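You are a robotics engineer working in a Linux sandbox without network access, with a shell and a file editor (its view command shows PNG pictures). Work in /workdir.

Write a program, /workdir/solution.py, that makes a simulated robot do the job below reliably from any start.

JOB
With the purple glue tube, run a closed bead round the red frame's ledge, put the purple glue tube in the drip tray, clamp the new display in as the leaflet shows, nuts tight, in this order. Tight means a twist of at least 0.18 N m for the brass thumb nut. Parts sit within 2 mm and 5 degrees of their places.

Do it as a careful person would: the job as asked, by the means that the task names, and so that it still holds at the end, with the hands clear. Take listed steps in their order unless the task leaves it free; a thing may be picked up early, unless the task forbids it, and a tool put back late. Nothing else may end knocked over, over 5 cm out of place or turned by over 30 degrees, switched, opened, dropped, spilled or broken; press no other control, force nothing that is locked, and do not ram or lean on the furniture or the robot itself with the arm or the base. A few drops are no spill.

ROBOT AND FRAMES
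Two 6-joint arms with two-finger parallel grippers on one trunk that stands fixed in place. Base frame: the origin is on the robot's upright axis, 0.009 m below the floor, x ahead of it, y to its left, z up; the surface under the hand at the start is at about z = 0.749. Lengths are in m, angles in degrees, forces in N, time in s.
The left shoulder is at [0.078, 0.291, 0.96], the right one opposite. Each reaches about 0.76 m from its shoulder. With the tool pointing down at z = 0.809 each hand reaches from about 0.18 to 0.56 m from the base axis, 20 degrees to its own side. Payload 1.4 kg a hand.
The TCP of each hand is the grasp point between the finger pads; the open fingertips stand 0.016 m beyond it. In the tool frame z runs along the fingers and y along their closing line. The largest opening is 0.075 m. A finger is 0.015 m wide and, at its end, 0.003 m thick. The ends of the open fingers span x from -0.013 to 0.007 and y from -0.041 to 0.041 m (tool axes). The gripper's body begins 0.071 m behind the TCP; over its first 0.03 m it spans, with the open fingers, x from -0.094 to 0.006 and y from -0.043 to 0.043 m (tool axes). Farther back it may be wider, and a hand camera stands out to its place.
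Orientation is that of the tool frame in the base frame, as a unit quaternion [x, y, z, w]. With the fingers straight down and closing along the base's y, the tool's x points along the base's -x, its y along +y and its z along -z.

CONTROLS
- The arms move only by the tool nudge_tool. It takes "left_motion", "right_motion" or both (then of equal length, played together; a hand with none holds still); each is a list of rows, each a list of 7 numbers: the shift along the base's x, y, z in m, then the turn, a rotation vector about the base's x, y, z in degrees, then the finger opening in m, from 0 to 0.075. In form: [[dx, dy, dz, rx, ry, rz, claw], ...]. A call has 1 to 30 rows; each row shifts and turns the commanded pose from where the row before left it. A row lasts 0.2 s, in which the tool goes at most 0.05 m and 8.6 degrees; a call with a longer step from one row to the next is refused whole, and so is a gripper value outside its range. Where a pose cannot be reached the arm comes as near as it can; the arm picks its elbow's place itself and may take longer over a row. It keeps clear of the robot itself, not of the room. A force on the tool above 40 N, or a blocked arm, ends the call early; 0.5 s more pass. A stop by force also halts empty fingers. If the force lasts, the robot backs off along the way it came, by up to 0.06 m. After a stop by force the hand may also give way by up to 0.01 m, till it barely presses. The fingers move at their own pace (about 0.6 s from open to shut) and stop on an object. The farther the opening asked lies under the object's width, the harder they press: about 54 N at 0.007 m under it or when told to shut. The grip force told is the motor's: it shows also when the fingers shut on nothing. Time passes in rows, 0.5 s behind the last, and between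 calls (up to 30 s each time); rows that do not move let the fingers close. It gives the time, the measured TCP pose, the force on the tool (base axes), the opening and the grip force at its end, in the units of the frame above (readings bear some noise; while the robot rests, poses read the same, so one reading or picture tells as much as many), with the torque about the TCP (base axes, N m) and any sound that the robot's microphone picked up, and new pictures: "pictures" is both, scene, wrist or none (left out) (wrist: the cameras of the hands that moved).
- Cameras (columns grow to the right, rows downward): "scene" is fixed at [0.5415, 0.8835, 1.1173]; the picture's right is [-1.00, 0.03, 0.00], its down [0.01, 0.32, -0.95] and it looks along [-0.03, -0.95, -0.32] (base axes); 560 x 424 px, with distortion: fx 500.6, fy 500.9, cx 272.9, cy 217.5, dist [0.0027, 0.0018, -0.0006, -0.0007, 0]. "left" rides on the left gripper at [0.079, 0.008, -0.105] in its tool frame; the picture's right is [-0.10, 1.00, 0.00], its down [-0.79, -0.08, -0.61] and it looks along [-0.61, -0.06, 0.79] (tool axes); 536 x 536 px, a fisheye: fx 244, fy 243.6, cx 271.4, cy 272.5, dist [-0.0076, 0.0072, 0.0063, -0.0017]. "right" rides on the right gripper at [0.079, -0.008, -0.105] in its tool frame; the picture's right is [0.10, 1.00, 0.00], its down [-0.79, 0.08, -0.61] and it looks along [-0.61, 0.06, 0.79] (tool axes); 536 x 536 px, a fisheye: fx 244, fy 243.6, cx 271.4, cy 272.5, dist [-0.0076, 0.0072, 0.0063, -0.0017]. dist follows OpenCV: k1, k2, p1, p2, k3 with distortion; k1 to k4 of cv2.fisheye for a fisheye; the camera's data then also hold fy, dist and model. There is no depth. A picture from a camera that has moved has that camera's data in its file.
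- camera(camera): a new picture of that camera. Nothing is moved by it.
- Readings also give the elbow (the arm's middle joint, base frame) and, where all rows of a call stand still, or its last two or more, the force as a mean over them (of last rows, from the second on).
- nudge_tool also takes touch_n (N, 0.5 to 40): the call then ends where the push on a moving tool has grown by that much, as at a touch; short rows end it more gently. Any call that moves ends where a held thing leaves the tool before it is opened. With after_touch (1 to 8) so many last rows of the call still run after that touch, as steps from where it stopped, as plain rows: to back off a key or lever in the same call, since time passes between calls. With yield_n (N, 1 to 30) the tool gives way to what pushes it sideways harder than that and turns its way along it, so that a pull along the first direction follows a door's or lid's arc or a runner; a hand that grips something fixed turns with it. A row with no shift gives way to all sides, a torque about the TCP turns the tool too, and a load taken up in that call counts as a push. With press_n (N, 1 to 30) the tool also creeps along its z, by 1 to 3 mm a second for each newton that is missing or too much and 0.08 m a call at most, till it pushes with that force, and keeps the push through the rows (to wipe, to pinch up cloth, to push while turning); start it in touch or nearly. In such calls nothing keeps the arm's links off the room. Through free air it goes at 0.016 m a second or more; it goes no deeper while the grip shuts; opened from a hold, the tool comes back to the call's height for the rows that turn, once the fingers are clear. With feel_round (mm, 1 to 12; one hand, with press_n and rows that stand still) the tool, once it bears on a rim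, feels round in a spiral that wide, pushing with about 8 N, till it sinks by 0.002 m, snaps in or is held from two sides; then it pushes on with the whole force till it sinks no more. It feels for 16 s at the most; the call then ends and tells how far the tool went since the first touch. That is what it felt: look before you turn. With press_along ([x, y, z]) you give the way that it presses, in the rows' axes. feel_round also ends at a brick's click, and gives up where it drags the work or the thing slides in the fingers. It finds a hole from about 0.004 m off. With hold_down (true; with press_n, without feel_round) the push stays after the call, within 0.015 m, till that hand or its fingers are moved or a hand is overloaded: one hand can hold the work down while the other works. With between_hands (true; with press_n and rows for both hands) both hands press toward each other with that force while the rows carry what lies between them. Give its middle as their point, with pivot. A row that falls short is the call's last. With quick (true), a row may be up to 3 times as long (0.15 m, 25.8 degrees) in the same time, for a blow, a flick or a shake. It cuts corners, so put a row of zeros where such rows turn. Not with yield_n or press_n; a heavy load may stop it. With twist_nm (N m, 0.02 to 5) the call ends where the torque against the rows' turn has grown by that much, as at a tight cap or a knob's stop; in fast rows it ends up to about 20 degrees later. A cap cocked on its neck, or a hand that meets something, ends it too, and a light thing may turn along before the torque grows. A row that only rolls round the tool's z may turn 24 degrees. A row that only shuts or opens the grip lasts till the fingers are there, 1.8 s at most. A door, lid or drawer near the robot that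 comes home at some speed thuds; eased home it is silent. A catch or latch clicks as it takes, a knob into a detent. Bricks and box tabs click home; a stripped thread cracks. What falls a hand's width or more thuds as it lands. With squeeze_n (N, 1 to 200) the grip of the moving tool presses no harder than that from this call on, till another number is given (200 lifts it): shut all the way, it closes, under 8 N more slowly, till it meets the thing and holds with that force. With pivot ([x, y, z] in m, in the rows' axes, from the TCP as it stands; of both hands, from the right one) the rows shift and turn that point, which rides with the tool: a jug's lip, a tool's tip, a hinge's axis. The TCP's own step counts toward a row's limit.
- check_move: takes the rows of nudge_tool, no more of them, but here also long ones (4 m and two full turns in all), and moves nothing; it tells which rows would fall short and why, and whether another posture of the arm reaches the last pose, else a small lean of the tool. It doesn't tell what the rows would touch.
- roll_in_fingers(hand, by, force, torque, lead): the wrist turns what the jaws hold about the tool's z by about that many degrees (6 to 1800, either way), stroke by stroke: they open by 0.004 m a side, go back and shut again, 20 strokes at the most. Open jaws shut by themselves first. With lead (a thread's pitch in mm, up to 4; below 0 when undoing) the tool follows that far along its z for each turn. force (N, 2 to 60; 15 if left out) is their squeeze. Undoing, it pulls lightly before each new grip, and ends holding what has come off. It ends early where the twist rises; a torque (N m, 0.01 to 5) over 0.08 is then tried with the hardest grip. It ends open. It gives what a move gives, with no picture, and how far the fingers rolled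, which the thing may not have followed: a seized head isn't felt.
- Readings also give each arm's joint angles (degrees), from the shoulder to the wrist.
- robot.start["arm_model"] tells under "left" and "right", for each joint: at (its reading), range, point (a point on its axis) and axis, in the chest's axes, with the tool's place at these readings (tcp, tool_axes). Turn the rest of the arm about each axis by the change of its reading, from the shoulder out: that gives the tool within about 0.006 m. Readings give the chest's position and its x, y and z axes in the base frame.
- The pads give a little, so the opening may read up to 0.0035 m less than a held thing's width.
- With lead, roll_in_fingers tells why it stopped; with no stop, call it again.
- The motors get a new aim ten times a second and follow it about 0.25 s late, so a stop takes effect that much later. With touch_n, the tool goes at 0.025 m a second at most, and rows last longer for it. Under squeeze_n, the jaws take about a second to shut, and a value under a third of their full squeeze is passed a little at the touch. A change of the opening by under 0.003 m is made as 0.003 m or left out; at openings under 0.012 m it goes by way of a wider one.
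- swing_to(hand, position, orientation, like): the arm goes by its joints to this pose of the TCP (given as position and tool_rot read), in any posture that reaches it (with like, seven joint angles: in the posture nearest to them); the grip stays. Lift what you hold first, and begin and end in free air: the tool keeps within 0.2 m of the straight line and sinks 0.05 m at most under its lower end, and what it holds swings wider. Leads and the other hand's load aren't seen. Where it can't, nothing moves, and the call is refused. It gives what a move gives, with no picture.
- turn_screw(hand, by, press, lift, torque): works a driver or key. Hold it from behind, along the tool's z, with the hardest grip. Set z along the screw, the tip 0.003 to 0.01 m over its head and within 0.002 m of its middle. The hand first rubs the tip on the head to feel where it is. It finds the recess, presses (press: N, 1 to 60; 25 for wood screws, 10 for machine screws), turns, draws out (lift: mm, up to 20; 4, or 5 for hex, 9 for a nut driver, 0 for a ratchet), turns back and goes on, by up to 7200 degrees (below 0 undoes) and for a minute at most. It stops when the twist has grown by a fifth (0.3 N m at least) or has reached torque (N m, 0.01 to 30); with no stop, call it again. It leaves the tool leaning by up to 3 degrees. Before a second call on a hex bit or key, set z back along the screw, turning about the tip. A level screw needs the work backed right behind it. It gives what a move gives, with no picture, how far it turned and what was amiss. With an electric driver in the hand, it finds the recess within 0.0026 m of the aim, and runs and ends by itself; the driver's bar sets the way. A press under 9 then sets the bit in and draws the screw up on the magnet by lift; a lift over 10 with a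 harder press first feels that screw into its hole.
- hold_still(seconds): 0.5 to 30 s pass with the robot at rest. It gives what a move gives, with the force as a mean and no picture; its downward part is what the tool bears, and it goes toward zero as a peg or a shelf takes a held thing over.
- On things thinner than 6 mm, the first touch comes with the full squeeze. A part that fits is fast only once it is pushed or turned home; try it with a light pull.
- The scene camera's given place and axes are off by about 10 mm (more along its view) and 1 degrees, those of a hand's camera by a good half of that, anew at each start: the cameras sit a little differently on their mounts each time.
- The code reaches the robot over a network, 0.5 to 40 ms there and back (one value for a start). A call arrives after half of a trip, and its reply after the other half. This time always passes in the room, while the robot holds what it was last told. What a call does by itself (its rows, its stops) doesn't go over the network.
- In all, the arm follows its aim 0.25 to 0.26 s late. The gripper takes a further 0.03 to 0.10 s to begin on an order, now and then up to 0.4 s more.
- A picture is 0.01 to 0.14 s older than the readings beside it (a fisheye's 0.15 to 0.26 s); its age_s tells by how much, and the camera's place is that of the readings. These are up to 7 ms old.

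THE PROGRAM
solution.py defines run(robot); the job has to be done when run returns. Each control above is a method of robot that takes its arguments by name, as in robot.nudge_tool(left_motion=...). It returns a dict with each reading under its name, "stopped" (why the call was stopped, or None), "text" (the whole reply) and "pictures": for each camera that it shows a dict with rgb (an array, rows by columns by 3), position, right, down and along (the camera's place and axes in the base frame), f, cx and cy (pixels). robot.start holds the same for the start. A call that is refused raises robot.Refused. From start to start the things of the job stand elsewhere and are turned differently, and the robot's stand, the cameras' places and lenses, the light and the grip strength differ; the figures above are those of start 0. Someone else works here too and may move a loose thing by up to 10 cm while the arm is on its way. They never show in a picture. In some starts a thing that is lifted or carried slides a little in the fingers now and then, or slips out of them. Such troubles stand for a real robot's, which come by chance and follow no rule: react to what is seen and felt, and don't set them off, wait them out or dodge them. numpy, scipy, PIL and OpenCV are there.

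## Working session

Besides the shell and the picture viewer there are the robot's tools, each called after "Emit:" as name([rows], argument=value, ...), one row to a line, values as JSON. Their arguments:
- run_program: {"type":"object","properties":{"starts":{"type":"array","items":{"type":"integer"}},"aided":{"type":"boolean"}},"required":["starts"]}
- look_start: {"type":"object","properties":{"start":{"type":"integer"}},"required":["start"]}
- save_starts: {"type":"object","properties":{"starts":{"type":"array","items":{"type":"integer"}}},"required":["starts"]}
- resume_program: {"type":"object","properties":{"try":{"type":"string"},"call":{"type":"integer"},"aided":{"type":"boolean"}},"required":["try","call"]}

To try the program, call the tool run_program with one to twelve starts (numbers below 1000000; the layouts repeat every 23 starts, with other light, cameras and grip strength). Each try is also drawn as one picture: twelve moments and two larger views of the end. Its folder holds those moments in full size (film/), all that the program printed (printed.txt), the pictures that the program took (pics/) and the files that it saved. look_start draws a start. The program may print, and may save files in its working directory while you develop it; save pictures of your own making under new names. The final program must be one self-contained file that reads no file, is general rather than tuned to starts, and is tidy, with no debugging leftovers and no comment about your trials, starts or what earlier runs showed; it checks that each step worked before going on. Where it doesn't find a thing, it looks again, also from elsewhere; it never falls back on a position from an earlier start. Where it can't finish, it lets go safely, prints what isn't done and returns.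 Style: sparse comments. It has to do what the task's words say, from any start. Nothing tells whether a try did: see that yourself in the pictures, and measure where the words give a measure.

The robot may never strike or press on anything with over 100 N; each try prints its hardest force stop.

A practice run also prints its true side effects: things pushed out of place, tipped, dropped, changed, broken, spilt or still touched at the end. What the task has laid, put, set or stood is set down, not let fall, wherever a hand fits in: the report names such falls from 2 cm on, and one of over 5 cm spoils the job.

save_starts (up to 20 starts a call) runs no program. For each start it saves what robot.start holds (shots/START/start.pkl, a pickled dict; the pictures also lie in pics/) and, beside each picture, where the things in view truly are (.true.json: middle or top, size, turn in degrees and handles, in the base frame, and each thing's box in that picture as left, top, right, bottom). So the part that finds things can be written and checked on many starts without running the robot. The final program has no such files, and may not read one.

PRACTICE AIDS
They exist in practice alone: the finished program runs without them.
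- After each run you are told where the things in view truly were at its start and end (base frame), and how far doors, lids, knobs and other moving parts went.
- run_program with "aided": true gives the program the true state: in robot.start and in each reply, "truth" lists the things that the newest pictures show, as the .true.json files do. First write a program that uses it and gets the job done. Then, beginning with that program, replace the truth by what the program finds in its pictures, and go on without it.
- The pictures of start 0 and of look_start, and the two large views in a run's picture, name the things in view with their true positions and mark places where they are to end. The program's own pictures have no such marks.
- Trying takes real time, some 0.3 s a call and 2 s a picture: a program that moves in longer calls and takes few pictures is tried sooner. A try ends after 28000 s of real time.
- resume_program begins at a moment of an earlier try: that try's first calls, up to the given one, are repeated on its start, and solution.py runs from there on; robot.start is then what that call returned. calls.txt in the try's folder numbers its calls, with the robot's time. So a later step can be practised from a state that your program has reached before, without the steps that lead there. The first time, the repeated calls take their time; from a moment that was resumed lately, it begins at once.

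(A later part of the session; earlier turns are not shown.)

```bash
cd /workdir && cat src/things.py src/parts.py src/press.py my/dev.py
```

```text
# ---------------------------------------------------- the things of the job

NEARBY = 0.005 * np.array([0 * X, X, -X, Y, -Y])


def level(T):
    return pose(T[:3, 3], rot(Z * math.atan2(T[1, 0], T[0, 0])))


def blocks(*rows):
    """Rounded upright boxes from rows of (x, y, half x, half y, corner radius, bottom, top) in mm."""
    return np.array([[x, y, (low + high) / 2, a - r, b - r, (high - low) / 2, r] for x, y, a, b, r, low, high in rows]) * MM


def pinch(azimuth, tilt, clear):
    """Tool pose whose fingertips end clear above a thing's underside."""
    height = clear + 0.007 * math.cos(tilt) + 0.006 * abs(math.sin(tilt))
    return pose(Z * height, facing(azimuth, tilt)) @ pose(-0.009 * Z)


class Thing:
    """A thing of the job: how it looks, what room it takes and how it is held."""

    period, rest, size, sure = 180, 0.0, 0.05, 0.6
    spread, play, wobble = (6, 6, 8, 6, 6, 4), (2, 2, 2, 2, 2, 2), 0.0
    spots, tint = np.zeros((0, 3)), LIGHT
    squeeze, gape, weight, nearby = 12, OPEN, 0.0, 1.0

    def __init__(self, T=None):
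        self.pose, self.lost = T, T is None

    @property
    def centre(self):
        return apply(self.pose, self.blocks[0, :3])

    def distance(self, points):
        p = abs(apply(inv(self.pose), points)[:, None] - self.blocks[:, :3]) - self.blocks[:, 3:6]
        side = norm(np.maximum(p[..., :2], 0), axis=2) + np.minimum(p[..., :2].max(2), 0) - self.blocks[:, 6]
        outside = np.hypot(np.maximum(side, 0), np.maximum(p[..., 2], 0))
        return (outside + np.minimum(np.maximum(side, p[..., 2]), 0)).min()

    def coloured(self, views, T):
        shares = [np.zeros(0)]
        for view in views if len(self.spots) else []:
            uv = view.pixel(apply(T, self.spots))
            colour = view.sample(view.rgb, uv)[view.sees(uv)]
            shares.append(colour @ self.tint / (colour.mean(1) + 10))
        shares = np.concatenate(shares)
        self.shares = shares  #DEV
        return (shares < 0.15).sum() <= 0.25 * len(shares)

    def upright(self, T):
        return level(T) if T[2, 2] > math.cos(rad(self.wobble)) else T

    def match(self, views, guess, spread=None, reaches=(8, 4, 2), prior=None):
        fit = Fit(views, self.edges, guess, self.spread if spread is None else spread, reaches, prior)
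        close = min(norm(gap(view.pose, fit.pose)[:3]) for view in views) < 0.5
        fit.good = close and fit.support > self.sure and fit.count > 15 and self.coloured(views, fit.pose)
        return fit

    def seeds(self, views, ground, count):
        return scan(views, self.edges, ground, rad(np.arange(0, self.period, 5)), count)

    def candidates(self, views, ground, count=10):
        fits = [self.match(nearest(views, T @ pose(self.blocks[0, :3]), self.size), T) for T in self.seeds(views, ground, count)]
        return sorted((fit for fit in fits if fit.good), key=lambda fit: -fit.support * fit.count ** 0.25)

    def grasps(self):
        return [((tilt / 40) ** 2, pinch(rad(azimuth), rad(tilt), self.clear)) for azimuth in self.azimuths for tilt in self.tilts]

    def approach(self, grasp, distance):
        return moved(self.pose @ grasp, Z * distance)

    def held(self, tool):
        hold = inv(tool) @ self.pose
        middle = apply(hold, Z * inv(hold)[2, 3])
        return moved(hold, -Y * middle[1])


class Press(Thing):
    name, period, rest, sure = "press", 360, -TABLE_Z, 0.8
    spread = (20, 20, 30, 6, 6, 5)
    edges = PRESS_EDGES
    blocks = blocks((0, 0, 66, 112, 0, -12, 0), (0, 0, 36, 78, 8, 0, 6), *((x, y, 3, 3, 3, 0, 35) for x, y, _ in STUDS / MM))


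class Tray(Thing):
    name = "drip tray"
    edges = TRAY_EDGES
    blocks = blocks((0, 0, 110, 42, 0, 0, 4), *((107 * s, 0, 3, 42, 0, 0, 18) for s in (1, -1)),
                    *((0, 40 * s, 110, 3, 0, 0, 18) for s in (1, -1)))


class Stand(Thing):
    name, period, size, sure = "glue stand", 1, 0.03, 0.33
    spread = (6, 6, 2, 0.1, 0.1, 1)
    edges = staticmethod(stand_edges)
    blocks = blocks((0, 0, 20, 20, 20, 0, 62), (0, 0, 35, 35, 35, 0, 5))


class Tube(Thing):
    name, size, sure, lift = "glue tube", 0.02, 0.4, 0.075
    width, squeeze, gape, weight = 0.018, 8, 0.055, 0.4
    nearby = np.array([0.1, 1, 0.2, 1, 0.2, 0.5])
    spread, play = (5, 5, 5, 4, 4, 20), (4, 4, 3, 3, 3, 1)
    solids = TUBE_SOLIDS
    blocks = blocks((0, 0, 21, 12, 10, 22, 153), (0, 0, 3, 3, 3, 0, 22))
    LYING = pose((0, 0.076, 0.019), rot(X * rad(96)))
    sheathed = True

    def edges(self, eye):
        edges = np.concatenate([tube_outline(eye), tube_edges(eye)])
        return edges[edges["at"][:, 2] > 0.056 * self.sheathed]

    def seeds(self, views, ground, count):
        if self.sheathed:
            stands = scan(views, stand_edges, ground, np.zeros(1), 2)
            return [T @ pose(Z * 0.012, rot(Z * yaw)) for T in stands for yaw in rad([0, 45, 90, 135])]
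        edges = outline(apply(self.LYING, np.concatenate(TUBE_SOLIDS[1:])), Z, LIGHT, kind=EITHER)
        return [T @ self.LYING for T in scan(views, edges, ground, rad(np.arange(0, 360, 5)), count)]

    def grasps(self):
        turns = (-30, -15, 0, 15, 30) if self.sheathed else range(-90, 90, 15)
        return [(((tilt - 55) / 20) ** 2 + abs(turn) / 20, pose(Z * 0.095, facing(rad(side + turn), rad(tilt))))
                for side in (0, 180) for turn in turns for tilt in (45, 55, 65, 75, 90)]

    def approach(self, grasp, distance):
        T = self.pose @ grasp
        return moved(T, -1.6 * distance * unit(T[:3, 2] * [1, 1, 0.3]) if self.sheathed else Z * distance)

    def held(self, tool):
        hold = super().held(tool)
        return hold @ pose(axes=rot(Z * self.sheathed * wrap(math.atan2(-hold[1, 0], hold[1, 1]), np.pi)))


class Display(Thing):
    name, period, rest = "display", 360, 0.012
    edges, solids = DISPLAY_EDGES, [DISPLAY_SOLID]
    blocks = blocks((0, 0, 34, 76.5, 8, 0, 3))
    spots, tint = circle(0.002, 0.003, (0, 0.062), 4), RED
    width, squeeze, weight, clear, lift = 0.068, 30, 0.6, -0.001, 0.03
    azimuths, tilts, turns = (-90, 90), range(-15, 46, 5), (0,)


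class Pad(Thing):
    name, rest = "rubber pad", 0.012
    edges, solids = PAD_EDGES, [PAD_SOLID]
    blocks = blocks((0, 0, 28, 72, 0, 0, 8))
    spots, tint = rounded(0.02, 0.064, 0.008), ORANGE
    width, squeeze, weight, clear, lift = 0.056, 10, 0.7, 0.002, 0.03
    azimuths, tilts, turns = (-90, 90), range(-15, 46, 5), (0, 180)


class Plate(Thing):
    name, rest, size, sure = "press plate", 0.012, 0.06, 0.55
    edges, solids = staticmethod(plate_edges), [SHEET, KNOB]
    blocks = blocks((0, 0, 62, 84, 0, 0, 8), (0, 0, 15, 15, 15, 8, 35))
    width, squeeze, gape, weight, clear, lift = 0.03, 40, 0.06, 2.5, 0.014, 0.035
    azimuths, tilts, turns = range(0, 360, 10), range(0, 56, 5), (0, 180)


class Nut(Thing):
    name, period, size, sure = "thumb nut", 1, 0.01, 0.42
    spread, play, wobble = (6, 6, 6, 10, 10, 0.01), (2, 2, 2, 0.5, 0.5, 0.01), 13
    edges, solids = staticmethod(nut_edges), [NUT_SOLID]
    blocks = blocks((0, 0, 13, 13, 13, 0, 14))
    spots, tint = circle(0.008, 0.014, count=8), BRASS
    width, gape, weight, clear, lift = 0.025, 0.042, 0.5, 0.003, 0.03
    azimuths, tilts, turns = range(0, 360, 15), (0, 10, 20, 30, 40, 46, 50, 53), range(0, 360, 15)
    stud = None


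# --------------------------------------------------------------- the parts

def drum(*rows, centre=(0, 0)):
    return np.concatenate([circle(radius, z, centre) for z, radius in rows]) * MM


ORANGE = np.array([0.8, -0.3, -0.5])
BRASS = np.array([0.9, -0.1, -0.8])
DISPLAY_SOLID = np.r_[rounded(34, 76.5, 0, 8), rounded(34, 76.5, 3, 8)] * MM
DISPLAY_EDGES = np.concatenate([
    loop(rounded(33.86, 76.43, 3, 7.94) * MM, LIGHT, drop=0.0025, spacing=0.003),
    loop(np.array([[11, 57.86, 3], [0, 70.56, 3], [-11, 57.86, 3]]) * MM, -RED)])
PAD_SOLID = box((-28, 28), (-72, 72), (0, 8)) * MM
PAD_EDGES = loop(rounded(27.83, 71.83, 8) * MM, -ORANGE, drop=0.0075, spacing=0.003)
SHEET = box((-62, 62), (-84, 84), (0, 8)) * MM
KNOB = drum((17.6, 12.1), (19.6, 14.8), (32.4, 14.8), (34.4, 13))
SHEET_EDGES = np.concatenate([loop(rounded(61.9, 83.8, 8) * MM, LIGHT, kind=EITHER, drop=0.0075, spacing=0.003),
                              *(loop(circle(0.00386, 0.008, stud), LIGHT, kind=EITHER) for stud in STUDS)])
NUT_SOLID = drum((3.7, 12.2), (4.7, 12.55), (13, 12.55), (14, 12.25))
NUT_TOP = np.concatenate([loop(circle(0.01235, 0.0137), -BRASS, spacing=0.0015), loop(circle(0.0029, 0.014), BRASS, spacing=0.001)])


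def plate_edges(eye):
    return np.concatenate([SHEET_EDGES, outline(KNOB, eye, LIGHT)])


def nut_edges(eye):
    wall = outline(NUT_SOLID, eye, -BRASS)
    return np.concatenate([NUT_TOP, wall[(wall["at"][:, 2] < 0.012) & (unit(eye)[2] < 0.85)]])


TRAY_EDGES = loop(rounded(109.8, 42.3, 17, 12) * MM, np.array([-0.7, 0.85, -0.5]), spacing=0.005)
STAND_FOOT = drum((0, 35), (4, 35))
STAND_CUP = drum((5, 19.5), (62, 19.5))


def stand_edges(eye):
    cup = outline(STAND_CUP, eye, GREEN, spacing=0.003)
    return np.concatenate([outline(STAND_FOOT, eye, GREEN, spacing=0.003), cup[abs(cup["at"][:, 2] - 0.045) < 0.016],
                           loop(circle(0.017, 0.062), LIGHT, spacing=0.003)])


# --------------------------------------------------------------- the press

LEDGE_Z = 0.00593
TABLE_Z = -0.012
STUDS = np.array([[x, y, 0.035] for x, y in ((0.05, 0.066), (-0.05, -0.066), (0.05, -0.066), (-0.05, 0.066))])
PIN = np.r_[circle(2.95, -32, count=16), circle(2.95, -1, count=16), circle(2.1, 0, count=16)] * MM


def patch(xs, ys):
    return box(xs, ys, [LEDGE_Z / MM])[[3, 1, 0, 2]] * MM


BASE_EDGES = np.concatenate([
    loop(rounded(65.63, 111.45) * MM, np.array([-0.5, 0.65, -0.5]), drop=0.0009, spacing=0.0035),
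    strand(np.array([[8.74, 87.74, 0], [0, 98.04, 0], [-8.74, 87.74, 0]]) * MM, None, -RED, spacing=0.0026)])
FRAME_EDGES = np.concatenate([
    loop(rounded(35.07, 77.89, 6.83, 7.94) * MM, RED, kind=RIDGE, spacing=0.0035),
    loop(patch((-28.84, 28.8), (-56.83, -9.15)), LIGHT, spacing=0.0026),
    strand(patch((14.14, 27.55), (-70.21, -57.34))[[1, 2, 3, 0]], None, LIGHT, spacing=0.003),
    strand(patch((-28.5, -10.58), (3.6, 31.47))[[2, 3, 0, 1]], None, LIGHT, spacing=0.0026)])
PRESS_EDGES = np.concatenate([BASE_EDGES, FRAME_EDGES])


def stud_edges(eye, above=0.005, studs=STUDS):
    edges = np.concatenate([outline(PIN + stud, eye, LIGHT, kind=EITHER) for stud in studs])
    return edges[edges["at"][:, 2] > above]
import time,sys,os
START=int((os.getcwd().split('start')+['-1'])[1])
np.set_printoptions(precision=1,suppress=True,linewidth=170)
class DEV:
    shots=0;tries=3;job=None;f=None
    @staticmethod
    def say(*a):
        if DEV.f is None: DEV.f=open('detail.txt','w')
        _print(f'[{DEV.shots}]',*a,file=DEV.f,flush=True)
    @staticmethod
    def tell(job,what,thing,fit,ref=None):
        ref=thing.pose if ref is None else ref
        rel=gap(np.eye(4),inv(job.press.pose)@fit.pose)/metric(np.ones(6))
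        DEV.say(what,thing.name,fit.count,f'{fit.support:.2f}',fit.good,'d',gap(ref,fit.pose)/metric(np.ones(6)),'at',rel,'col',np.round(np.percentile(getattr(thing,'shares',[]),[25,50])*100) if len(getattr(thing,'shares',[])) else '',DEV.err(job,thing,fit.pose))
    @staticmethod
    def err(job,thing,T):
        key={'glue tube':('purple',.0765),'display':('new display',.0015),'rubber pad':('rubber',.004),'press plate':('clear',.0172),'thumb nut':('nut',.007),'drip tray':('drip tray',.009)}.get(thing.name)
        a=max(job.arms,key=lambda a:a.reply['clock']);tr=getattr(a,'truth',None) or []
        if not key or getattr(job,'true',None) is None: return ''
        p=apply(inv(job.press.pose)@T,Z*key[1])
        c=[apply(inv(job.true),t['centre']) for t in tr if key[0] in t['name'] and 'centre' in t]
        return 'ERR '+str(min((p-x for x in c),key=norm)*1000) if c else ''
_print=print
def print(*a):
    DEV.say(*a)
    if VERBOSE or str(a[0]).startswith(('Not done',)): _print(*a)
def run(robot):
    if FROM:
        job=pload(f'/workdir/runs/{FROM}.pkl');DEV.shots=job.shots
        for a in job.arms: a.robot=robot
    else:
        job=Job(robot);job.k=0
        if 'truth' in robot.start:
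            f=[t for t in robot.start['truth'] if t['name']=='red frame'][0];job.true=pose(np.array(f['centre'])-[0,0,.004],rot(Z*rad(f['yaw']+180)))
    line_=[]
    try:
        if 'EXP' in globals(): return EXP(job)
        for k,(name,step) in enumerate(job.steps()):
            if k<job.k or k in SKIP: continue
            if k>LAST: break
            ok=job.attempt(step);t=max(a.reply['clock'] for a in job.arms)
            line_.append(f'{k}:{t:.1f}');DEV.say('== step',k,name,ok,t,'cpu',round(time.process_time()))
            if not ok: print('Not done:',name);break
            job.k=k+1;job.shots=DEV.shots;pdump(job,f's{k}.pkl')
        else:
            for a in job.arms: job.park(a)
    except Exception as e:
        import traceback;DEV.say(traceback.format_exc());_print('CRASH',repr(e)[:80])
    finally:
        pdump(job,'end.pkl');_print(' '.join(line_),'pics',DEV.shots,'cpu',round(time.process_time()))
```

```bash
cd /workdir && cat src/arm.py src/plan.py
```

```text
# ----------------------------------------------------------------- one arm

DOWN = np.diag([-1.0, 1, -1])
JOINTS = np.arange(6)


class Setback(Exception):
    """A step did not work out and may be tried again."""


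def facing(azimuth, tilt=0.0, lean=0.0):
    """Tool axes: fingers down, tipped outward by tilt and sideways by lean, seen along azimuth."""
    return rot(Z * azimuth) @ rot(X * lean) @ rot(-Y * tilt) @ DOWN


def moved(T, shift):
    return pose(T[:3, 3] + shift, T[:3, :3])


def gap(A, B, point=(0, 0, 0)):
    """Shift of a point that rides along, and turn, that lead from pose A to pose B."""
    return np.r_[apply(B, point) - apply(A, point), rotvec(B @ inv(A))]


def between(A, B, share):
    step = gap(A, B) * share
    return pose(A[:3, 3] + step[:3], rot(step[3:]) @ A[:3, :3])


def line(A, B, stride):
    step = gap(A, B)
    count = max(1, math.ceil(max(norm(step[:3]) / stride, norm(step[3:]) / rad(5))))
    return [between(A, B, (k + 1) / count) for k in range(count)]


class Friction:
    """Running estimate of each joint's dead band: its middle, its half width and the kick that just moves it."""

    USUAL = rad([[0, -0.15, -0.2, -0.05, 0, 0], [0.6, 1.15, 0.9, 0.9, 0.7, 0.5], [0.5, 1.3, 0.9, 0.4, 0.5, 0.4]])
    DOUBT = rad([[0.15, 0.3, 0.35, 0.45, 0.2, 0.2], [0.1, 0.25, 0.2, 0.1, 0.1, 0.08], [0.2, 0.5, 0.4, 0.2, 0.15, 0.15]])
    JITTER = rad([0.2, 0.25, 0.25, 0.27, 0.2, 0.2])
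    REST = rad([0.35, 0.7, 0.5, 0.5, 0.35, 0.3])
    YIELD = np.array([0.45, 0.65, 0.58, 0.45, 0.42, 0.36])
    PASSED = 0.65
    # A kick would fling the arm across the free play of its first joint.
    KICKED = JOINTS > 0

    def __init__(self):
        self.state = self.USUAL.copy()
        self.wide = np.einsum("kj,kl->jkl", self.DOUBT ** 2, np.eye(3))
        self.cover = self.wide.copy()
        self.burden = np.zeros(6)

    @property
    def middle(self):
        return self.state[0] + self.burden

    def forget(self, share):
        share = min(share, 1)
        self.cover += share * (self.wide - self.cover)
        self.state[1:] += 0.4 * share * (self.USUAL - self.state)[1:]

    def learn(self, slopes, surprise, used, noise):
        H = np.array(slopes).T
        spread = np.einsum("jkl,jl->jk", self.cover, H)
        gain = spread / ((spread * H).sum(1) + noise ** 2)[:, None] * used[:, None]
        self.state += gain.T * np.clip(surprise, -rad(1.2), rad(1.2))
        self.cover -= np.einsum("jk,jl->jkl", gain, spread)
        self.forget(0.02)

    def lead(self, change):
        return self.middle + self.state[1] * np.clip(change / rad(0.12), -1, 1)

    def held(self, lag, went, wanted, rough=1.0):
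        way = np.sign(np.where(abs(went) > rad(0.1), went, wanted))
        surprise = lag - self.middle - way * self.state[1]
        stuck = (abs(went) <= rad(0.1)) & (surprise * way > 0)
        self.learn([way * way, way, 0 * way], surprise + stuck * way * self.JITTER / 2,
                   stuck | (abs(went) > rad(0.1)), self.JITTER * rough)

    def kick(self, change):
        way = np.sign(change) * self.KICKED
        rest = np.where(self.KICKED, self.middle + way * self.REST, change + self.lead(change))
        return rest, way * np.clip(self.state[2] + abs(change) / self.YIELD, 0, rad(4))

    def kicked(self, went, wanted):
        way = np.sign(wanted)
        surprise = (wanted - went) * way / self.YIELD + (went * way < rad(0.03)) * self.JITTER / 2
        self.learn([way / self.PASSED, 0 * way, way * way], surprise, way != 0, self.JITTER * 1.3)


def sighting(view, fit, shift=0.0, turn=0.0):
    """A landmark's pose in the camera's frame, with the matrix that whitens its errors."""
    seen = inv(view.pose) @ fit.pose
    lever = np.eye(6)
    lever[:3, 3:] = np.cross(np.eye(3), inv(seen)[:3, 3])
    cover = 2 * fit.cover + lever * np.repeat([shift, turn], 3) ** 2 @ lever.T
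    return view.q, seen, np.linalg.inv(np.linalg.cholesky(cover))


def sag(q):
    lift, fore, hand = np.cumsum(q[1:4])
    fore, level = math.cos(fore - 0.24), math.cos(hand)
    return rad([0, 0.22 * math.sin(lift) + 0.14 * fore + 0.04 * level, 0.43 * fore + 0.12 * level,
                0.73 * level, -0.62 * math.sin(q[4]) * math.sin(hand), 0])


class Arm:
    """Commands one soft arm in joint space and keeps track of where its tool truly is."""

    PLAY = rad(0.16)
    STIFFNESS = np.array([80, 80, 80, 40, 10, 10])
    # Joint offsets, shift and tilt of the foot, length of the upper arm.
    USUAL = np.r_[np.zeros(10), rad(-0.95), 0]
    DOUBT = np.r_[rad([2, 0.3, 0.4, 3.5, 1.5, 3]), 0.025, 0.025, 0.02, rad([0.3, 0.3]), 0.002]

    def __init__(self, robot, side):
        start = robot.start
        self.robot, self.side = robot, side
        self.chain, self.true = Chain(side, start), Chain(side, start)
        self.adjust(self.USUAL)
        self.local = np.zeros(6)
        self.q = self.chain.joints(start)
        self.log = []  #DEV
        self.claw = OPEN
        self.load = None
        self.friction = Friction()
        self.note(start)
        self.aim = self.read
        self.sightings = []
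        self.mount = find_mount(View(start["pictures"][side]), side, self.read, self.opening)

    def note(self, reply):
        self.reply = reply
        self.opening = reply[self.side + "_opening"]
        self.read = pose(reply[self.side + "_position"], Rotation.from_quat(reply[self.side + "_tool_rot"]).as_matrix())
        q = self.chain.joints(reply)
        weight = np.repeat([7.0, 0.9], 3)
        J = self.jacobian(q) * weight[:, None]
        q = q + np.linalg.solve(J.T @ J + np.eye(6), J.T @ (weight * gap(self.chain.forward(q), self.read)))
        self.play = q[0] - self.PLAY, q[0] + self.PLAY
        q[0] = np.clip(self.q[0], *self.play)
        self.q = q
        self.friction.burden = J[2] / weight[2] / self.STIFFNESS * (self.load.weight if self.load else 0)

    def jacobian(self, q, point=(0, 0, 0)):
        T = self.chain.forward(q)
        return np.stack([gap(T, self.chain.forward(q + 1e-5 * d), point) / 1e-5 for d in np.eye(6)], 1)

    def adjust(self, errors):
        self.errors = errors
        self.true.UPPER = Chain.UPPER + errors[11]
        self.base = pose(self.chain.foot + errors[6:9], rot([*errors[9:11], 0])) @ pose(-self.chain.foot)

    def place(self, q):
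        return self.base @ self.true.forward(q + self.errors[:6] + self.local + sag(q))

    @property
    def tool(self):
        return self.place(self.q)

    def solve(self, T):
        q = self.true.inverse(inv(self.base) @ T)
        if q is None:
            return None
        q = q - self.errors[:6] - self.local
        q = q - sag(q)
        return q if (q > Chain.LOW).all() and (q < Chain.HIGH).all() else None

    def reach(self, T):
        q = self.solve(T)
        if q is None:
            raise Setback(f"the {self.side} arm does not reach there")
        return q

    def bearing(self, point):
        x, y = (point - self.chain.foot)[:2]
        return math.atan2(y, x)

    def misfit(self, sighting, mark, change=0):
        q, seen, whiten = sighting
        return whiten @ gap(np.eye(4), inv(mark) @ self.place(q + change) @ self.mount @ seen)

    def calibrate(self, mark):
        """Fit the arm's errors to all sightings of a landmark."""
        def residuals(x):
            self.adjust(self.USUAL + x * self.DOUBT)
            return np.concatenate([x, *(self.misfit(sighting, mark) for sighting in self.sightings)])

        self.local = np.zeros(6)
        residuals(least_squares(residuals, (self.errors - self.USUAL) / self.DOUBT, loss="soft_l1", f_scale=3).x)

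    def pin(self, sighting, mark):
        """Take up what is left of the arm's error in this posture."""
        def residuals(change):
            return np.r_[self.misfit(sighting, mark, change), (self.local + change) / rad(0.25)]

        change = least_squares(residuals, np.zeros(6), x_scale=0.01).x
        slack = (JOINTS == 0) * (np.clip(self.q[0] + change[0], *self.play) - self.q[0])
        self.q, self.local = self.q + slack, self.local + change - slack

    def send(self, path, **options):
        for row in range(0, len(path), 30):
            rows = []
            for q in path[row:row + 30]:
                T = self.chain.forward(q)
                step = gap(self.aim, T)
                rows.append([*step[:3].tolist(), *deg(step[3:]).tolist(), float(self.claw)])
                self.aim = T
            reply = self.robot.nudge_tool(**{self.side + "_motion": rows}, **options)
            self.note(reply)
            self.log.append((np.array(path[row:row + 30]), self.claw, {k: v for k, v in reply.items() if k.startswith(self.side) or k == "clock"}, self.q))  #DEV
            [print("   >>", x) for x in reply["text"].split("\n") if "joints allow" not in x and (":" not in x[:24] or "reach" in x or not x.startswith(("clock", "left", "right", "chest")))]  #DEV
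            short = reply["stopped"] or "out of reach" in reply["text"]
            try:
                self.feel_load()
            finally:
                if short:
                    self.rejoin()
            if short:
                raise Setback(f"a move of the {self.side} arm was cut short ({reply['stopped'] or 'out of reach'})")

    def feel_load(self):
        thing = self.load
        if thing:
            thing.pose = self.tool @ thing.hold
            if self.opening < thing.width - 0.009 or "left the tool" in str(self.reply["stopped"]):
                self.load, thing.lost = None, True
                raise Setback(f"the {thing.name} slipped out of the fingers")

    def rejoin(self):
        """Make the commanded pose known again after a move was cut short."""
        self.aim = self.read
        with contextlib.suppress(self.robot.Refused):
            self.note(self.robot.swing_to(hand=self.side, position=self.reply[self.side + "_position"],
                                          orientation=self.reply[self.side + "_tool_rot"],
                                          like=self.reply[self.side + "_joint angles"]))

    def aimed(self):
        return self.chain.inverse(self.aim)

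    def steps(self, a, b, speed=1.0):
        poses = [self.chain.forward(a + (b - a) * t) for t in np.linspace(0, 1, 9)]
        gaps = np.array([gap(A, B) for A, B in zip(poses, poses[1:])])
        count = math.ceil(8 * max(norm(gaps[:, :3], axis=1).max() / 0.04, norm(gaps[:, 3:], axis=1).max() / rad(8)) / speed + 1e-6)
        return [a + (b - a) * (k + 1) / count for k in range(count)]

    def follow(self, commands, speed=1.0, rest=1, **options):
        path = [self.aimed()]
        for q in commands:
            path += self.steps(path[-1], q, speed)
        self.send(path[1:] + path[-1:] * rest, **options)

    def trace(self, path, free=True, **options):
        """Run through joint positions, each command led by the friction band."""
        before = self.q
        changes = np.diff([before, *path], axis=0)
        far = abs(changes).sum(0).max()
        options.setdefault("rest", 1 if far < rad(4) else 3)
        self.follow([q + self.friction.lead(change * min(len(path), 3)) for q, change in zip(path, changes)], **options)
        self.friction.forget(far / rad(60))
        if free:
            went = self.q - before if len(path) == 1 else changes[-1]
            self.friction.held(self.aimed() - self.q, went, changes[-1], 1 if far < rad(4) else 1.6)

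    def glide(self, T, speed=0.04, **options):
        self.trace([self.reach(P) for P in line(self.tool, T, 0.2 * speed)], **options)

    def grip(self, opening, rows=4, **options):
        self.claw = opening
        self.follow([self.q + self.friction.middle], rest=rows - 1, **options)

    def clasp(self, force):
        for _ in range(8):
            before = self.opening
            self.grip(0, 3, squeeze_n=force)
            if before - self.opening < 0.0005:
                return

    def pulse(self, change, free=True):
        before = self.q
        rest, kick = self.friction.kick(change)
        self.follow([before + rest, before + rest + kick, before + rest], 1.2)
        if free:
            went, kicked = self.q - before, Friction.KICKED
            self.friction.kicked(went, change * kicked)
            self.friction.held(self.aimed() - self.q, went * ~kicked, change * ~kicked, 0.6)
        self.log[-1] += (change,)  #DEV

    def miss(self, T, point, within):
        """How far the tool is off T, in units of the tolerances (mm and degrees)."""
        return gap(self.tool, T, point) / metric(within)

    def settle(self, T, point=(0, 0, 0), within=(1, 1, 1, 1.5, 1.5, 1.5), tries=12, free=True):
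        """Kick the joints over their friction in small pulses till the tool is at T."""
        scatter = rad([0.09, 0.13, 0.14, 0.13, 0.07, 0.07])
        for left in range(tries, -1, -1):
            error = self.miss(T, point, within)
            if norm(error.reshape(2, 3), axis=1).max() < 1:
                return True
            if not left:
                return False
            J = self.jacobian(self.q, point) / metric(within)[:, None]
            plans = []
            for mask in range(1, 64):
                used = (mask >> JOINTS) & 1 > 0
                change = np.zeros(6)
                change[used] = np.linalg.lstsq(J[:, used], error, rcond=None)[0]
                plans.append((norm(error - J @ change) ** 2 + 0.3 * norm(J * scatter * used) ** 2, change))
            change = min(plans, key=first)[1]
            self.pulse(change * min(1, rad(0.9) / abs(change).max()), free)

    def ease(self, T, point=(0, 0, 0), within=(1, 1, 1, 1.5, 1.5, 1.5), stride=0.004, free=True):
        for P in line(self.tool, T, stride)[:-1]:
            self.settle(P, point, np.multiply(within, 1.5), 3, free)
        return self.settle(T, point, within, 12 if free else 4, free)

    def look(self):
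        for _ in range(4):
            before = self.q
            self.note(self.robot.hold_still(seconds=0.5))
            if abs(self.q - before).max() < rad(0.4):
                break
        self.feel_load()
        reply = self.robot.camera(camera=self.side)
        view = View(reply["pictures"][self.side])
        view.q, view.pose = self.q, self.tool @ self.mount
        self.truth = reply.get("truth"); DEV.shots += 1  #DEV
        self.log.append(("look", self.q, self.opening, view.pose, DEV.shots, self.truth, self.load and self.load.pose))  #DEV
        return view.without(self.tool, gripper_solids(self.opening))


# --------------------------------------------------------- keeping in the clear

def studded(solids, spacing):
    """Points about that far apart on the edges and across the faces of convex solids."""
    points = []
    for solid in solids:
        a, b = solid[ConvexHull(solid).simplices[:, [[0, 1], [1, 2], [2, 0]]].reshape(-1, 2).T]
        points.append(np.linspace(a, b, 25).reshape(-1, 3))
    points = np.concatenate([*solids, *points])
    return points[np.unique(np.round(points / spacing), axis=0, return_index=True)[1]]


@functools.cache
def hand_points(opening):
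    solids = gripper_solids(opening) + [np.r_[np.eye(3), -np.eye(3)] * 0.018 + [0.088, 0, -0.117]]
    fine = studded(solids, 0.005)
    return np.r_[studded(solids, 0.018), fine[fine[:, 2] > -0.01]]


def balls(arm, q):
    """The arm as spheres: rows of centre and radius."""
    (shoulder, elbow, wrist, knuckle), T = arm.chain.links(q)
    hand = apply(T, np.array([[-44, 0, -125], [-44, 0, -75], [-15, 0, -30], [0, 0, 0], [35, 0, -117], [88, 0, -117]]) * MM)
    centres = np.r_[np.linspace(shoulder, elbow, 5), np.linspace(elbow, wrist, 5)[1:], [knuckle], hand]
    return np.c_[centres, np.array([55, 45, 45, 45, 55, 45, 45, 45, 50, 50, 40, 62, 45, 30, 15, 22]) * MM]


def apart(a, b):
    return (cdist(a[:, :3], b[:, :3]) - a[:, 3:] - b[:, 3]).min()


class Trunk(Thing):
    blocks = blocks((20, 0, 95, 400, 0, 800, 905), (0, 0, 45, 45, 45, 0, 1600), (60, 300, 55, 55, 55, 800, 1000), (60, -300, 55, 55, 55, 800, 1000))


def strain(q):
    """Cost of a posture: a stretched elbow is hard to steer finely, and joints need room to their stops."""
    return (max(0, -deg(q[2]) - 25) / 20) ** 2 + 4 * np.exp(-deg(np.minimum(q - Chain.LOW, Chain.HIGH - q)) / 4).sum()


class Bench:
    """The two arms, what is known of the things, and safe ways among them."""

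    def __init__(self, robot):
        self.arms = [Arm(robot, side) for side in ("left", "right")]
        self.trunk = Trunk(np.eye(4))
        self.press, self.tray, self.stand = Press(), Tray(), Stand()
        self.tube, self.display, self.pad, self.plate = Tube(), Display(), Pad(), Plate()
        self.nuts = [Nut() for _ in STUDS]
        self.things = [self.press, self.stand, self.tube, self.tray, self.display, self.pad, self.plate, *self.nuts]
        self.table = 0.74
        self.floor = self.table + 0.175
        self.posts = np.zeros((0, 3))

    def other(self, arm):
        return self.arms[arm is self.arms[0]]

    def room(self, points, *ignored):
        """The least distance from the points to the things on the bench."""
        low, high = points.min(0) - 0.17, points.max(0) + 0.17
        near = [thing for thing in self.things if not thing.lost and thing not in ignored
                and ((low < thing.centre) & (thing.centre < high)).all()]
        return min([0.04, *(thing.distance(points) for thing in near)])

    def cost(self, arm, T, opening, *ignored):
        """How awkward a working pose is; infinite where the hand cannot be."""
        q = arm.solve(T)
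        if q is None or self.trunk.distance(balls(arm, q)[8:, :3]) < 0.06:
            return np.inf
        points = apply(T, hand_points(opening))
        room = self.room(points, *ignored)
        tips = hand_points(opening)[:, 2] > 0
        if room < 0 or points[tips, 2].min() < self.table - 0.005:
            return np.inf
        room = min(room, points[~tips, 2].min() - self.table)
        crowd = (cdist(self.posts[:, :2], points[points[:, 2] < self.table + 0.13, :2]) < 0.025).any(0).sum()
        return strain(q) + (0.006 / (room + 0.002)) ** 2 + min(3, crowd / 20) if room > 0 else np.inf

    def bulk(self, arm):
        load = [apply(arm.load.hold, studded(arm.load.solids, 0.012))] if arm.load else []
        return np.concatenate([hand_points(round(arm.opening, 2)), *load])

    def leeway(self, arm, q, bulk):
        """Room to spare for an arm that passes through a posture."""
        points, other = apply(arm.place(q), bulk), self.other(arm)
        return min(self.room(points, arm.load), points[:, 2].min() - self.floor,
                   self.trunk.distance(balls(arm, q)[8:, :3]) - 0.05, apart(balls(arm, q), balls(other, other.q)) - 0.02)

    def route(self, arm, goal):
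        """The lowest way to a posture that keeps clear: up, across and down."""
        bulk, ends = self.bulk(arm), [arm.tool, arm.place(goal)]
        wanted = min(0.018, *(self.leeway(arm, q, bulk) - 0.002 for q in (arm.q, goal)))
        best = -np.inf, None

        def raised(T, level):
            rise = max(0, level - T[2, 3])
            inward = unit((arm.chain.foot - T[:3, 3]) * [1, 1, 0])
            options = (arm.solve(moved(T, rise * (Z + pull * inward))) for pull in (0, 0.3, 0.6, 1))
            return min((q for q in options if q is not None), key=lambda q: max(strain(q), 2), default=None)

        for level in min(T[2, 3] for T in ends) + np.array([0, 0.025, 0.05, 0.08, 0.12, 0.17, 0.23]):
            stops = [arm.q, *(raised(T, level) for T in ends if level > T[2, 3] + 0.005), goal]
            if any(q is None for q in stops):
                continue
            path = np.concatenate([np.linspace(a, b, 2 + int(abs(b - a).max() / rad(2.5))) for a, b in zip(stops, stops[1:])])
            places = np.array([arm.place(q)[:3, 3] for q in path])
            needed = np.minimum(0.018, wanted + 0.3 * cdist(places, places[[0, -1]]).min(1))
            spare = min(self.leeway(arm, q, bulk) - need for q, need in zip(path, needed))
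            if spare > best[0]:
                best = spare, stops[1:]
            if spare >= 0:
                break
        return best

    def travel(self, arm, T):
        goal, other = arm.reach(T), self.other(arm)
        spare, stops = self.route(arm, goal)
        if (spare < 0 or apart(balls(arm, goal), balls(other, other.q)) < 0.03) and not other.load and not self.parked(other):
            self.run(other, self.route(other, other.reach(self.berth(other))))
            spare, stops = self.route(arm, goal)
        self.run(arm, (spare, stops))

    def run(self, arm, route):
        spare, stops = route
        spare < 0 and print(f"   route {arm.side} spare {spare * 1000:.0f}")  #DEV
        if spare < -0.012:
            raise Setback(f"no clear way for the {arm.side} arm")
        arm.local = arm.local * math.exp(-abs(stops[-1] - arm.q).max() / rad(30))
        for q in stops:
            arm.trace([q], speed=0.5 if arm.load else 0.9)

    def berth(self, arm, azimuth=35, radius=0.25, tilt=10):
        azimuth = rad(azimuth) * np.sign(arm.chain.foot[1])
        return pose(arm.chain.foot + rot(Z * azimuth) @ [radius, 0, 0.04], facing(azimuth, rad(tilt)))

    def parked(self, arm):
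        return norm(gap(arm.tool, self.berth(arm))[:3]) < 0.04

    def park(self, arm):
        if not self.parked(arm):
            self.travel(arm, self.berth(arm))

    def rise(self, arm, height, speed=0.04):
        """Go straight up, or as straight as the arm's reach allows."""
        inward = unit((arm.chain.foot - arm.tool[:3, 3]) * [1, 1, 0])
        goals = [moved(arm.tool, height * (Z + pull * inward)) for pull in (0, 0.15, 0.4, 1)]
        path = next(([q for q in map(arm.solve, line(arm.tool, T, 0.2 * speed)) if q is not None]
                     for T in goals if arm.solve(T) is not None), None)
        arm.trace(path or [arm.q - (JOINTS == 1) * height / 0.45], free=False)

    def vantage(self, arm, target, distance, eyes=(), steep=50, coming=()):
        """Bring a hand's camera to where it sees the target from another side than the given eyes."""
        other, bulk, options = self.other(arm), self.bulk(arm), []
        before = unit(np.reshape(eyes, (-1, 3)) - target)
        for turn, tilt, low, aside, scale in itertools.product(range(-80, 81, 20), range(0, 81, 16), (-12, 2), (0, 24, -24), (1, 1.2, 1.45, 1.8, 2.3)):
            axes = facing(arm.bearing(target) + rad(turn), rad(tilt))
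            back = -axes @ rot(X * rad(aside)) @ rot(Y * rad(low)) @ Z
            T = pose(target + back * distance * scale - axes @ arm.mount[:3, 3], axes)
            q = arm.solve(T)
            if q is not None:
                alike = max((before @ back) ** 2, default=0)
                slope = ((deg(math.asin(back[2])) - steep) / 30) ** 2
                options.append((2 * scale + 3 * alike + slope + strain(q) / 3 + abs(aside) / 100 + abs(q - arm.q).max() / 4, q, T))
        screen = apply(other.tool, hand_points(round(other.opening, 2)))
        busy = np.concatenate([balls(other, q) for q in (other.q, *coming)])
        for _, q, T in sorted(options, key=first):
            sight = np.linspace(apply(T, arm.mount[:3, 3]), target, 30)[:-4]
            if (apart(balls(arm, q), busy) > 0.045 and self.leeway(arm, q, bulk) > 0.025 and cdist(sight, screen).min() > 0.014
                    and apart(np.c_[sight, np.zeros(len(sight))], balls(other, other.q)[:11]) > 0.01
                    and self.room(sight, self.tube, other.load) > 0.002):
                route = self.route(arm, q)
                if route[0] >= 0:
                    return self.run(arm, route)
        raise Setback(f"the {arm.side} camera finds no place to look from")
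```

```bash
cd /workdir && cat src/cam.py src/fit.py; grep -n "== step" runs/037_start21/detail.txt runs/037_start16/detail.txt runs/037_start3/detail.txt
```

```text
# ----------------------------------------------------------------- cameras

class View:
    """One picture with its lens and the camera's pose."""

    def __init__(self, picture):
        self.rgb = np.asarray(picture["rgb"], np.float32)
        axes = np.array([picture["right"], picture["down"], picture["along"]], float).T
        self.pose = pose(picture["position"], rot(rotvec(axes)))
        self.focal = np.array([picture["f"], picture.get("fy", picture["f"])])
        self.centre = np.array([picture["cx"], picture["cy"]])
        self.dist = np.asarray(picture.get("dist", np.zeros(5)), float)
        self.fisheye = picture.get("model") == "fisheye"
        h, w = self.rgb.shape[:2]
        self.usable = np.zeros((h, w), np.uint8)
        self.usable[2:-2, 2:-2] = 1
        if self.fisheye:
            rows, cols = np.mgrid[:h, :w]
            self.usable[np.hypot(cols - self.centre[0], rows - self.centre[1]) > w / 2 - 3] = 0

    def _bend(self, t):
        k = self.dist
        if self.fisheye:
            return 1 + t ** 2 * (k[0] + t ** 2 * (k[1] + t ** 2 * (k[2] + t ** 2 * k[3])))
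        return 1 + t ** 2 * (k[0] + t ** 2 * k[1])

    def project(self, p):
        p = np.asarray(p, float)
        r = np.hypot(p[..., 0], p[..., 1]) + 1e-12
        t = np.minimum(np.arctan2(r, p[..., 2]), 1.4)
        if not self.fisheye:
            t = np.tan(t)
        return p[..., :2] * (t * self._bend(t) / r)[..., None] * self.focal + self.centre

    def pixel(self, points):
        return self.project(apply(inv(self.pose), points))

    def ray(self, pixels):
        m = (np.asarray(pixels, float) - self.centre) / self.focal
        t = r = norm(m, axis=-1, keepdims=True) + 1e-12
        for _ in range(4):
            t = r / self._bend(t)
        if not self.fisheye:
            t = np.arctan(t)
        return np.concatenate([m / r * np.sin(t), np.cos(t)], -1)

    def sample(self, image, pixels, how=cv2.INTER_LINEAR):
        uv = np.asarray(pixels, np.float32)
        flat = uv.reshape(-1, uv.shape[-2], 2)
        return cv2.remap(image, flat, None, how).reshape(uv.shape[:-1] + image.shape[2:])

    def sees(self, pixels):
        return self.sample(self.usable, pixels, cv2.INTER_NEAREST) > 0

    def without(self, T, solids):
        """The same view less the pixels that convex solids at pose T cover."""
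        view = copy.copy(self)
        view.usable = self.usable.copy()
        for solid in solids:
            points = apply(inv(self.pose) @ T, ((solid[:, None] + solid) / 2).reshape(-1, 3))
            points = points[points[:, 2] > 0]
            if len(points) > 2:
                hull = cv2.convexHull(np.round(self.project(points)).astype(np.int32))
                cv2.fillConvexPoly(view.usable, hull, 0)
                cv2.polylines(view.usable, [hull], True, 0, 4)
        return view


# ------------------------------------------------------------ edge fitting

LIGHT = np.array([0.33, 0.34, 0.33])
GREEN = np.array([-0.6, 1.0, -0.4])
RED = np.array([1.0, -0.6, -0.4])
WARM = np.array([1.0, 0.0, -1.0])
STEP, RIDGE, EITHER = range(3)
EDGE = np.dtype([("at", float, 3), ("along", float, 3), ("out", float, 3),
                 ("tint", float, 3), ("kind", int), ("drop", float)])


def strand(points, out, tint, kind=STEP, drop=0.0, spacing=0.002):
    """Edge samples along a polyline; tint is the colour that grows toward out.

    Where the wall under the edge faces the camera, the outline lies lower by drop."""
    points = np.asarray(points, float)
    legs = np.diff(points, axis=0)
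    marks = np.r_[0, np.cumsum(norm(legs, axis=1))]
    count = max(1, round(marks[-1] / spacing))
    stations = (np.arange(count) + 0.5) * marks[-1] / count
    leg = np.searchsorted(marks, stations) - 1
    edges = np.zeros(count, EDGE)
    edges["along"] = unit(legs[leg])
    edges["at"] = points[leg] + edges["along"] * (stations - marks[leg])[:, None]
    edges["out"] = np.cross(edges["along"], Z) if out is None else out
    edges["tint"], edges["kind"], edges["drop"] = tint, kind, drop
    return edges


def loop(points, tint, **style):
    return strand([*points, points[0]], None, tint, **style)


def rounded(half_x, half_y, z=0.0, radius=0.0, centre=(0, 0)):
    points = []
    for k, (sx, sy) in enumerate([(1, 1), (-1, 1), (-1, -1), (1, -1)]):
        for a in (k + np.linspace(0, 1, 5 if radius else 1)) * np.pi / 2:
            points.append([centre[0] + sx * (half_x - radius) + radius * math.cos(a),
                           centre[1] + sy * (half_y - radius) + radius * math.sin(a), z])
    return np.array(points)


def circle(radius, z=0.0, centre=(0, 0), count=32):
    a = np.arange(count) * 2 * np.pi / count
    return np.c_[centre[0] + radius * np.cos(a), centre[1] + radius * np.sin(a), np.full(count, z)]


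def outline(solid, eye, tint, **style):
    """Edge samples along the silhouette of a convex solid, seen from eye."""
    ahead = unit(solid.mean(0) - eye)
    right = unit(np.cross(ahead, [0.01, 0.02, 1]))
    rays = solid - eye
    flat = np.c_[rays @ right, rays @ np.cross(ahead, right)] / (rays @ ahead)[:, None]
    hull = solid[cv2.convexHull(flat.astype(np.float32), returnPoints=False).ravel()]
    edges = loop(hull, tint, **style)
    edges["out"] = unit(np.cross(edges["along"], edges["at"] - eye))
    return edges


def toward(edges, eye, least=0.25):
    return edges[(unit((eye - edges["at"]) * [1, 1, 0]) * edges["out"]).sum(1) > least]


class Match:
    """Where the edges of a model at pose T (in the camera's frame) show in a picture."""

    def __init__(self, view, T, edges, reach, least=1.2):
        eye = inv(T)[:3, 3]
        if callable(edges):
            edges = edges(eye)
        facing = ((eye - edges["at"]) * edges["out"]).sum(1) > 0
        points = edges["at"] - np.outer(edges["drop"] * facing, Z)
        uv = view.project(apply(T, points))
        along = unit(view.project(apply(T, points + 1e-4 * edges["along"])) - uv + 1e-12)
        normal = along[:, ::-1] * [1, -1]
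        outward = view.project(apply(T, points + 1e-4 * edges["out"])) - uv
        normal *= np.where((normal * outward).sum(1) < 0, -1, 1)[:, None]
        offsets = np.arange(-reach - 3, reach + 3.1, 0.5)
        scan = uv[:, None] + normal[:, None] * offsets[:, None]
        colour = sum(view.sample(view.rgb, scan + k * along[:, None]) for k in (-1.2, 0, 1.2)) / 3
        profile = (colour * edges["tint"][:, None]).sum(2)
        slope = 2 * ndimage.gaussian_filter1d(profile, 1.6, order=1, mode="nearest")
        crest = -4 * ndimage.gaussian_filter1d(profile - profile.mean(1, keepdims=True), 2.4, order=2, mode="nearest")
        change = 1.2 * norm(ndimage.gaussian_filter1d(colour, 1.6, axis=1, order=1, mode="nearest"), axis=2)
        response = np.choose(edges["kind"][:, None], [slope, crest, change])
        before, middle, after = response[:, :-2], response[:, 1:-1], response[:, 2:]
        peak = (middle >= before) & (middle > after) & (middle > least) & (abs(offsets[1:-1]) <= reach)
        peak &= view.sees(scan[:, 1:-1])
        score = np.where(peak, np.sqrt(abs(middle)) * np.exp(-0.5 * (offsets[1:-1] / reach) ** 2), 0)
        pick = np.arange(len(edges)), score.argmax(1)
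        shift = 0.25 * (before[pick] - after[pick]) / np.minimum(before[pick] - 2 * middle[pick] + after[pick], -1e-6)
        self.view = view
        self.visible = view.sees(uv)
        self.found = self.visible & (score[pick] > 0)
        self.points, self.normal = points[self.found], normal[self.found]
        self.pixels = (uv + normal * (offsets[1:-1][pick[1]] + shift)[:, None])[self.found]
        self.weight = np.minimum(1, middle[pick][self.found] / (3 * least))

    def errors(self, T):
        return ((self.view.project(apply(T, self.points)) - self.pixels) * self.normal).sum(1)


class Fit:
    """Pose of a model fitted to edges in one or more views.

    spread holds the prior's sigmas: three shifts (mm) and three turns (degrees) in the model's axes."""

    NOISE = 0.8

    def __init__(self, views, edges, guess, spread, reaches=(6, 3, 2), prior=None):
        prior = guess if prior is None else prior
        scale = metric(spread)
        offset = inv(prior) @ guess
        x = np.r_[offset[:3, 3], rotvec(offset)] / scale
        eyes = [inv(view.pose) for view in views]

        def placed(x):
            return prior @ pose(x[:3] * scale[:3], rot(x[3:] * scale[3:]))

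        def errors(x):
            T = placed(x)
            return np.concatenate([m.errors(eye @ T) for m, eye in zip(self.matches, eyes)])

        for reach in reaches:
            self.matches = [Match(view, eye @ placed(x), edges, reach) for view, eye in zip(views, eyes)]
            trust = np.concatenate([m.weight for m in self.matches]) / self.NOISE ** 2
            for width in (1.0, 0.5, 0.3, 0.2):
                e = errors(x)
                J = np.stack([(errors(x + 1e-3 * d) - e) / 1e-3 for d in np.eye(6)], 1)
                w = trust / (1 + (e / (width * reach + 0.2)) ** 2) ** 2
                H = J.T @ (J * w[:, None]) + np.eye(6)
                x = x - np.linalg.solve(H, J.T @ (w * e) + x)
        e = errors(x)
        self.pose = placed(x)
        self.cover = np.linalg.inv(H) * np.outer(scale, scale)
        self.count = int((abs(e) < 0.9).sum())
        self.support = self.count / max(1, sum(m.visible.sum() for m in self.matches))


def shifted(edges, T):
    edges = edges.copy()
    edges["at"] = apply(T, edges["at"])
    for name in ("along", "out"):
        edges[name] = edges[name] @ T[:3, :3].T
    return edges
runs/037_start21/detail.txt:11:[18] == step 0 finding the things True 87.2 cpu 15
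runs/037_start21/detail.txt:21:[24] == step 2 the glue tube into the drip tray True 175.5 cpu 19
runs/037_start21/detail.txt:100:[57] == step 3 the display into the frame False 410.2 cpu 26
runs/037_start16/detail.txt:11:[18] == step 0 finding the things True 85.8 cpu 15
runs/037_start16/detail.txt:21:[24] == step 2 the glue tube into the drip tray True 175.1 cpu 19
runs/037_start16/detail.txt:115:[64] == step 3 the display into the frame False 496.8 cpu 28
runs/037_start3/detail.txt:11:[18] == step 0 finding the things True 84.6 cpu 14
runs/037_start3/detail.txt:21:[24] == step 2 the glue tube into the drip tray True 183.2 cpu 18
runs/037_start3/detail.txt:143:[75] == step 3 the display into the frame False 507.5 cpu 26
```

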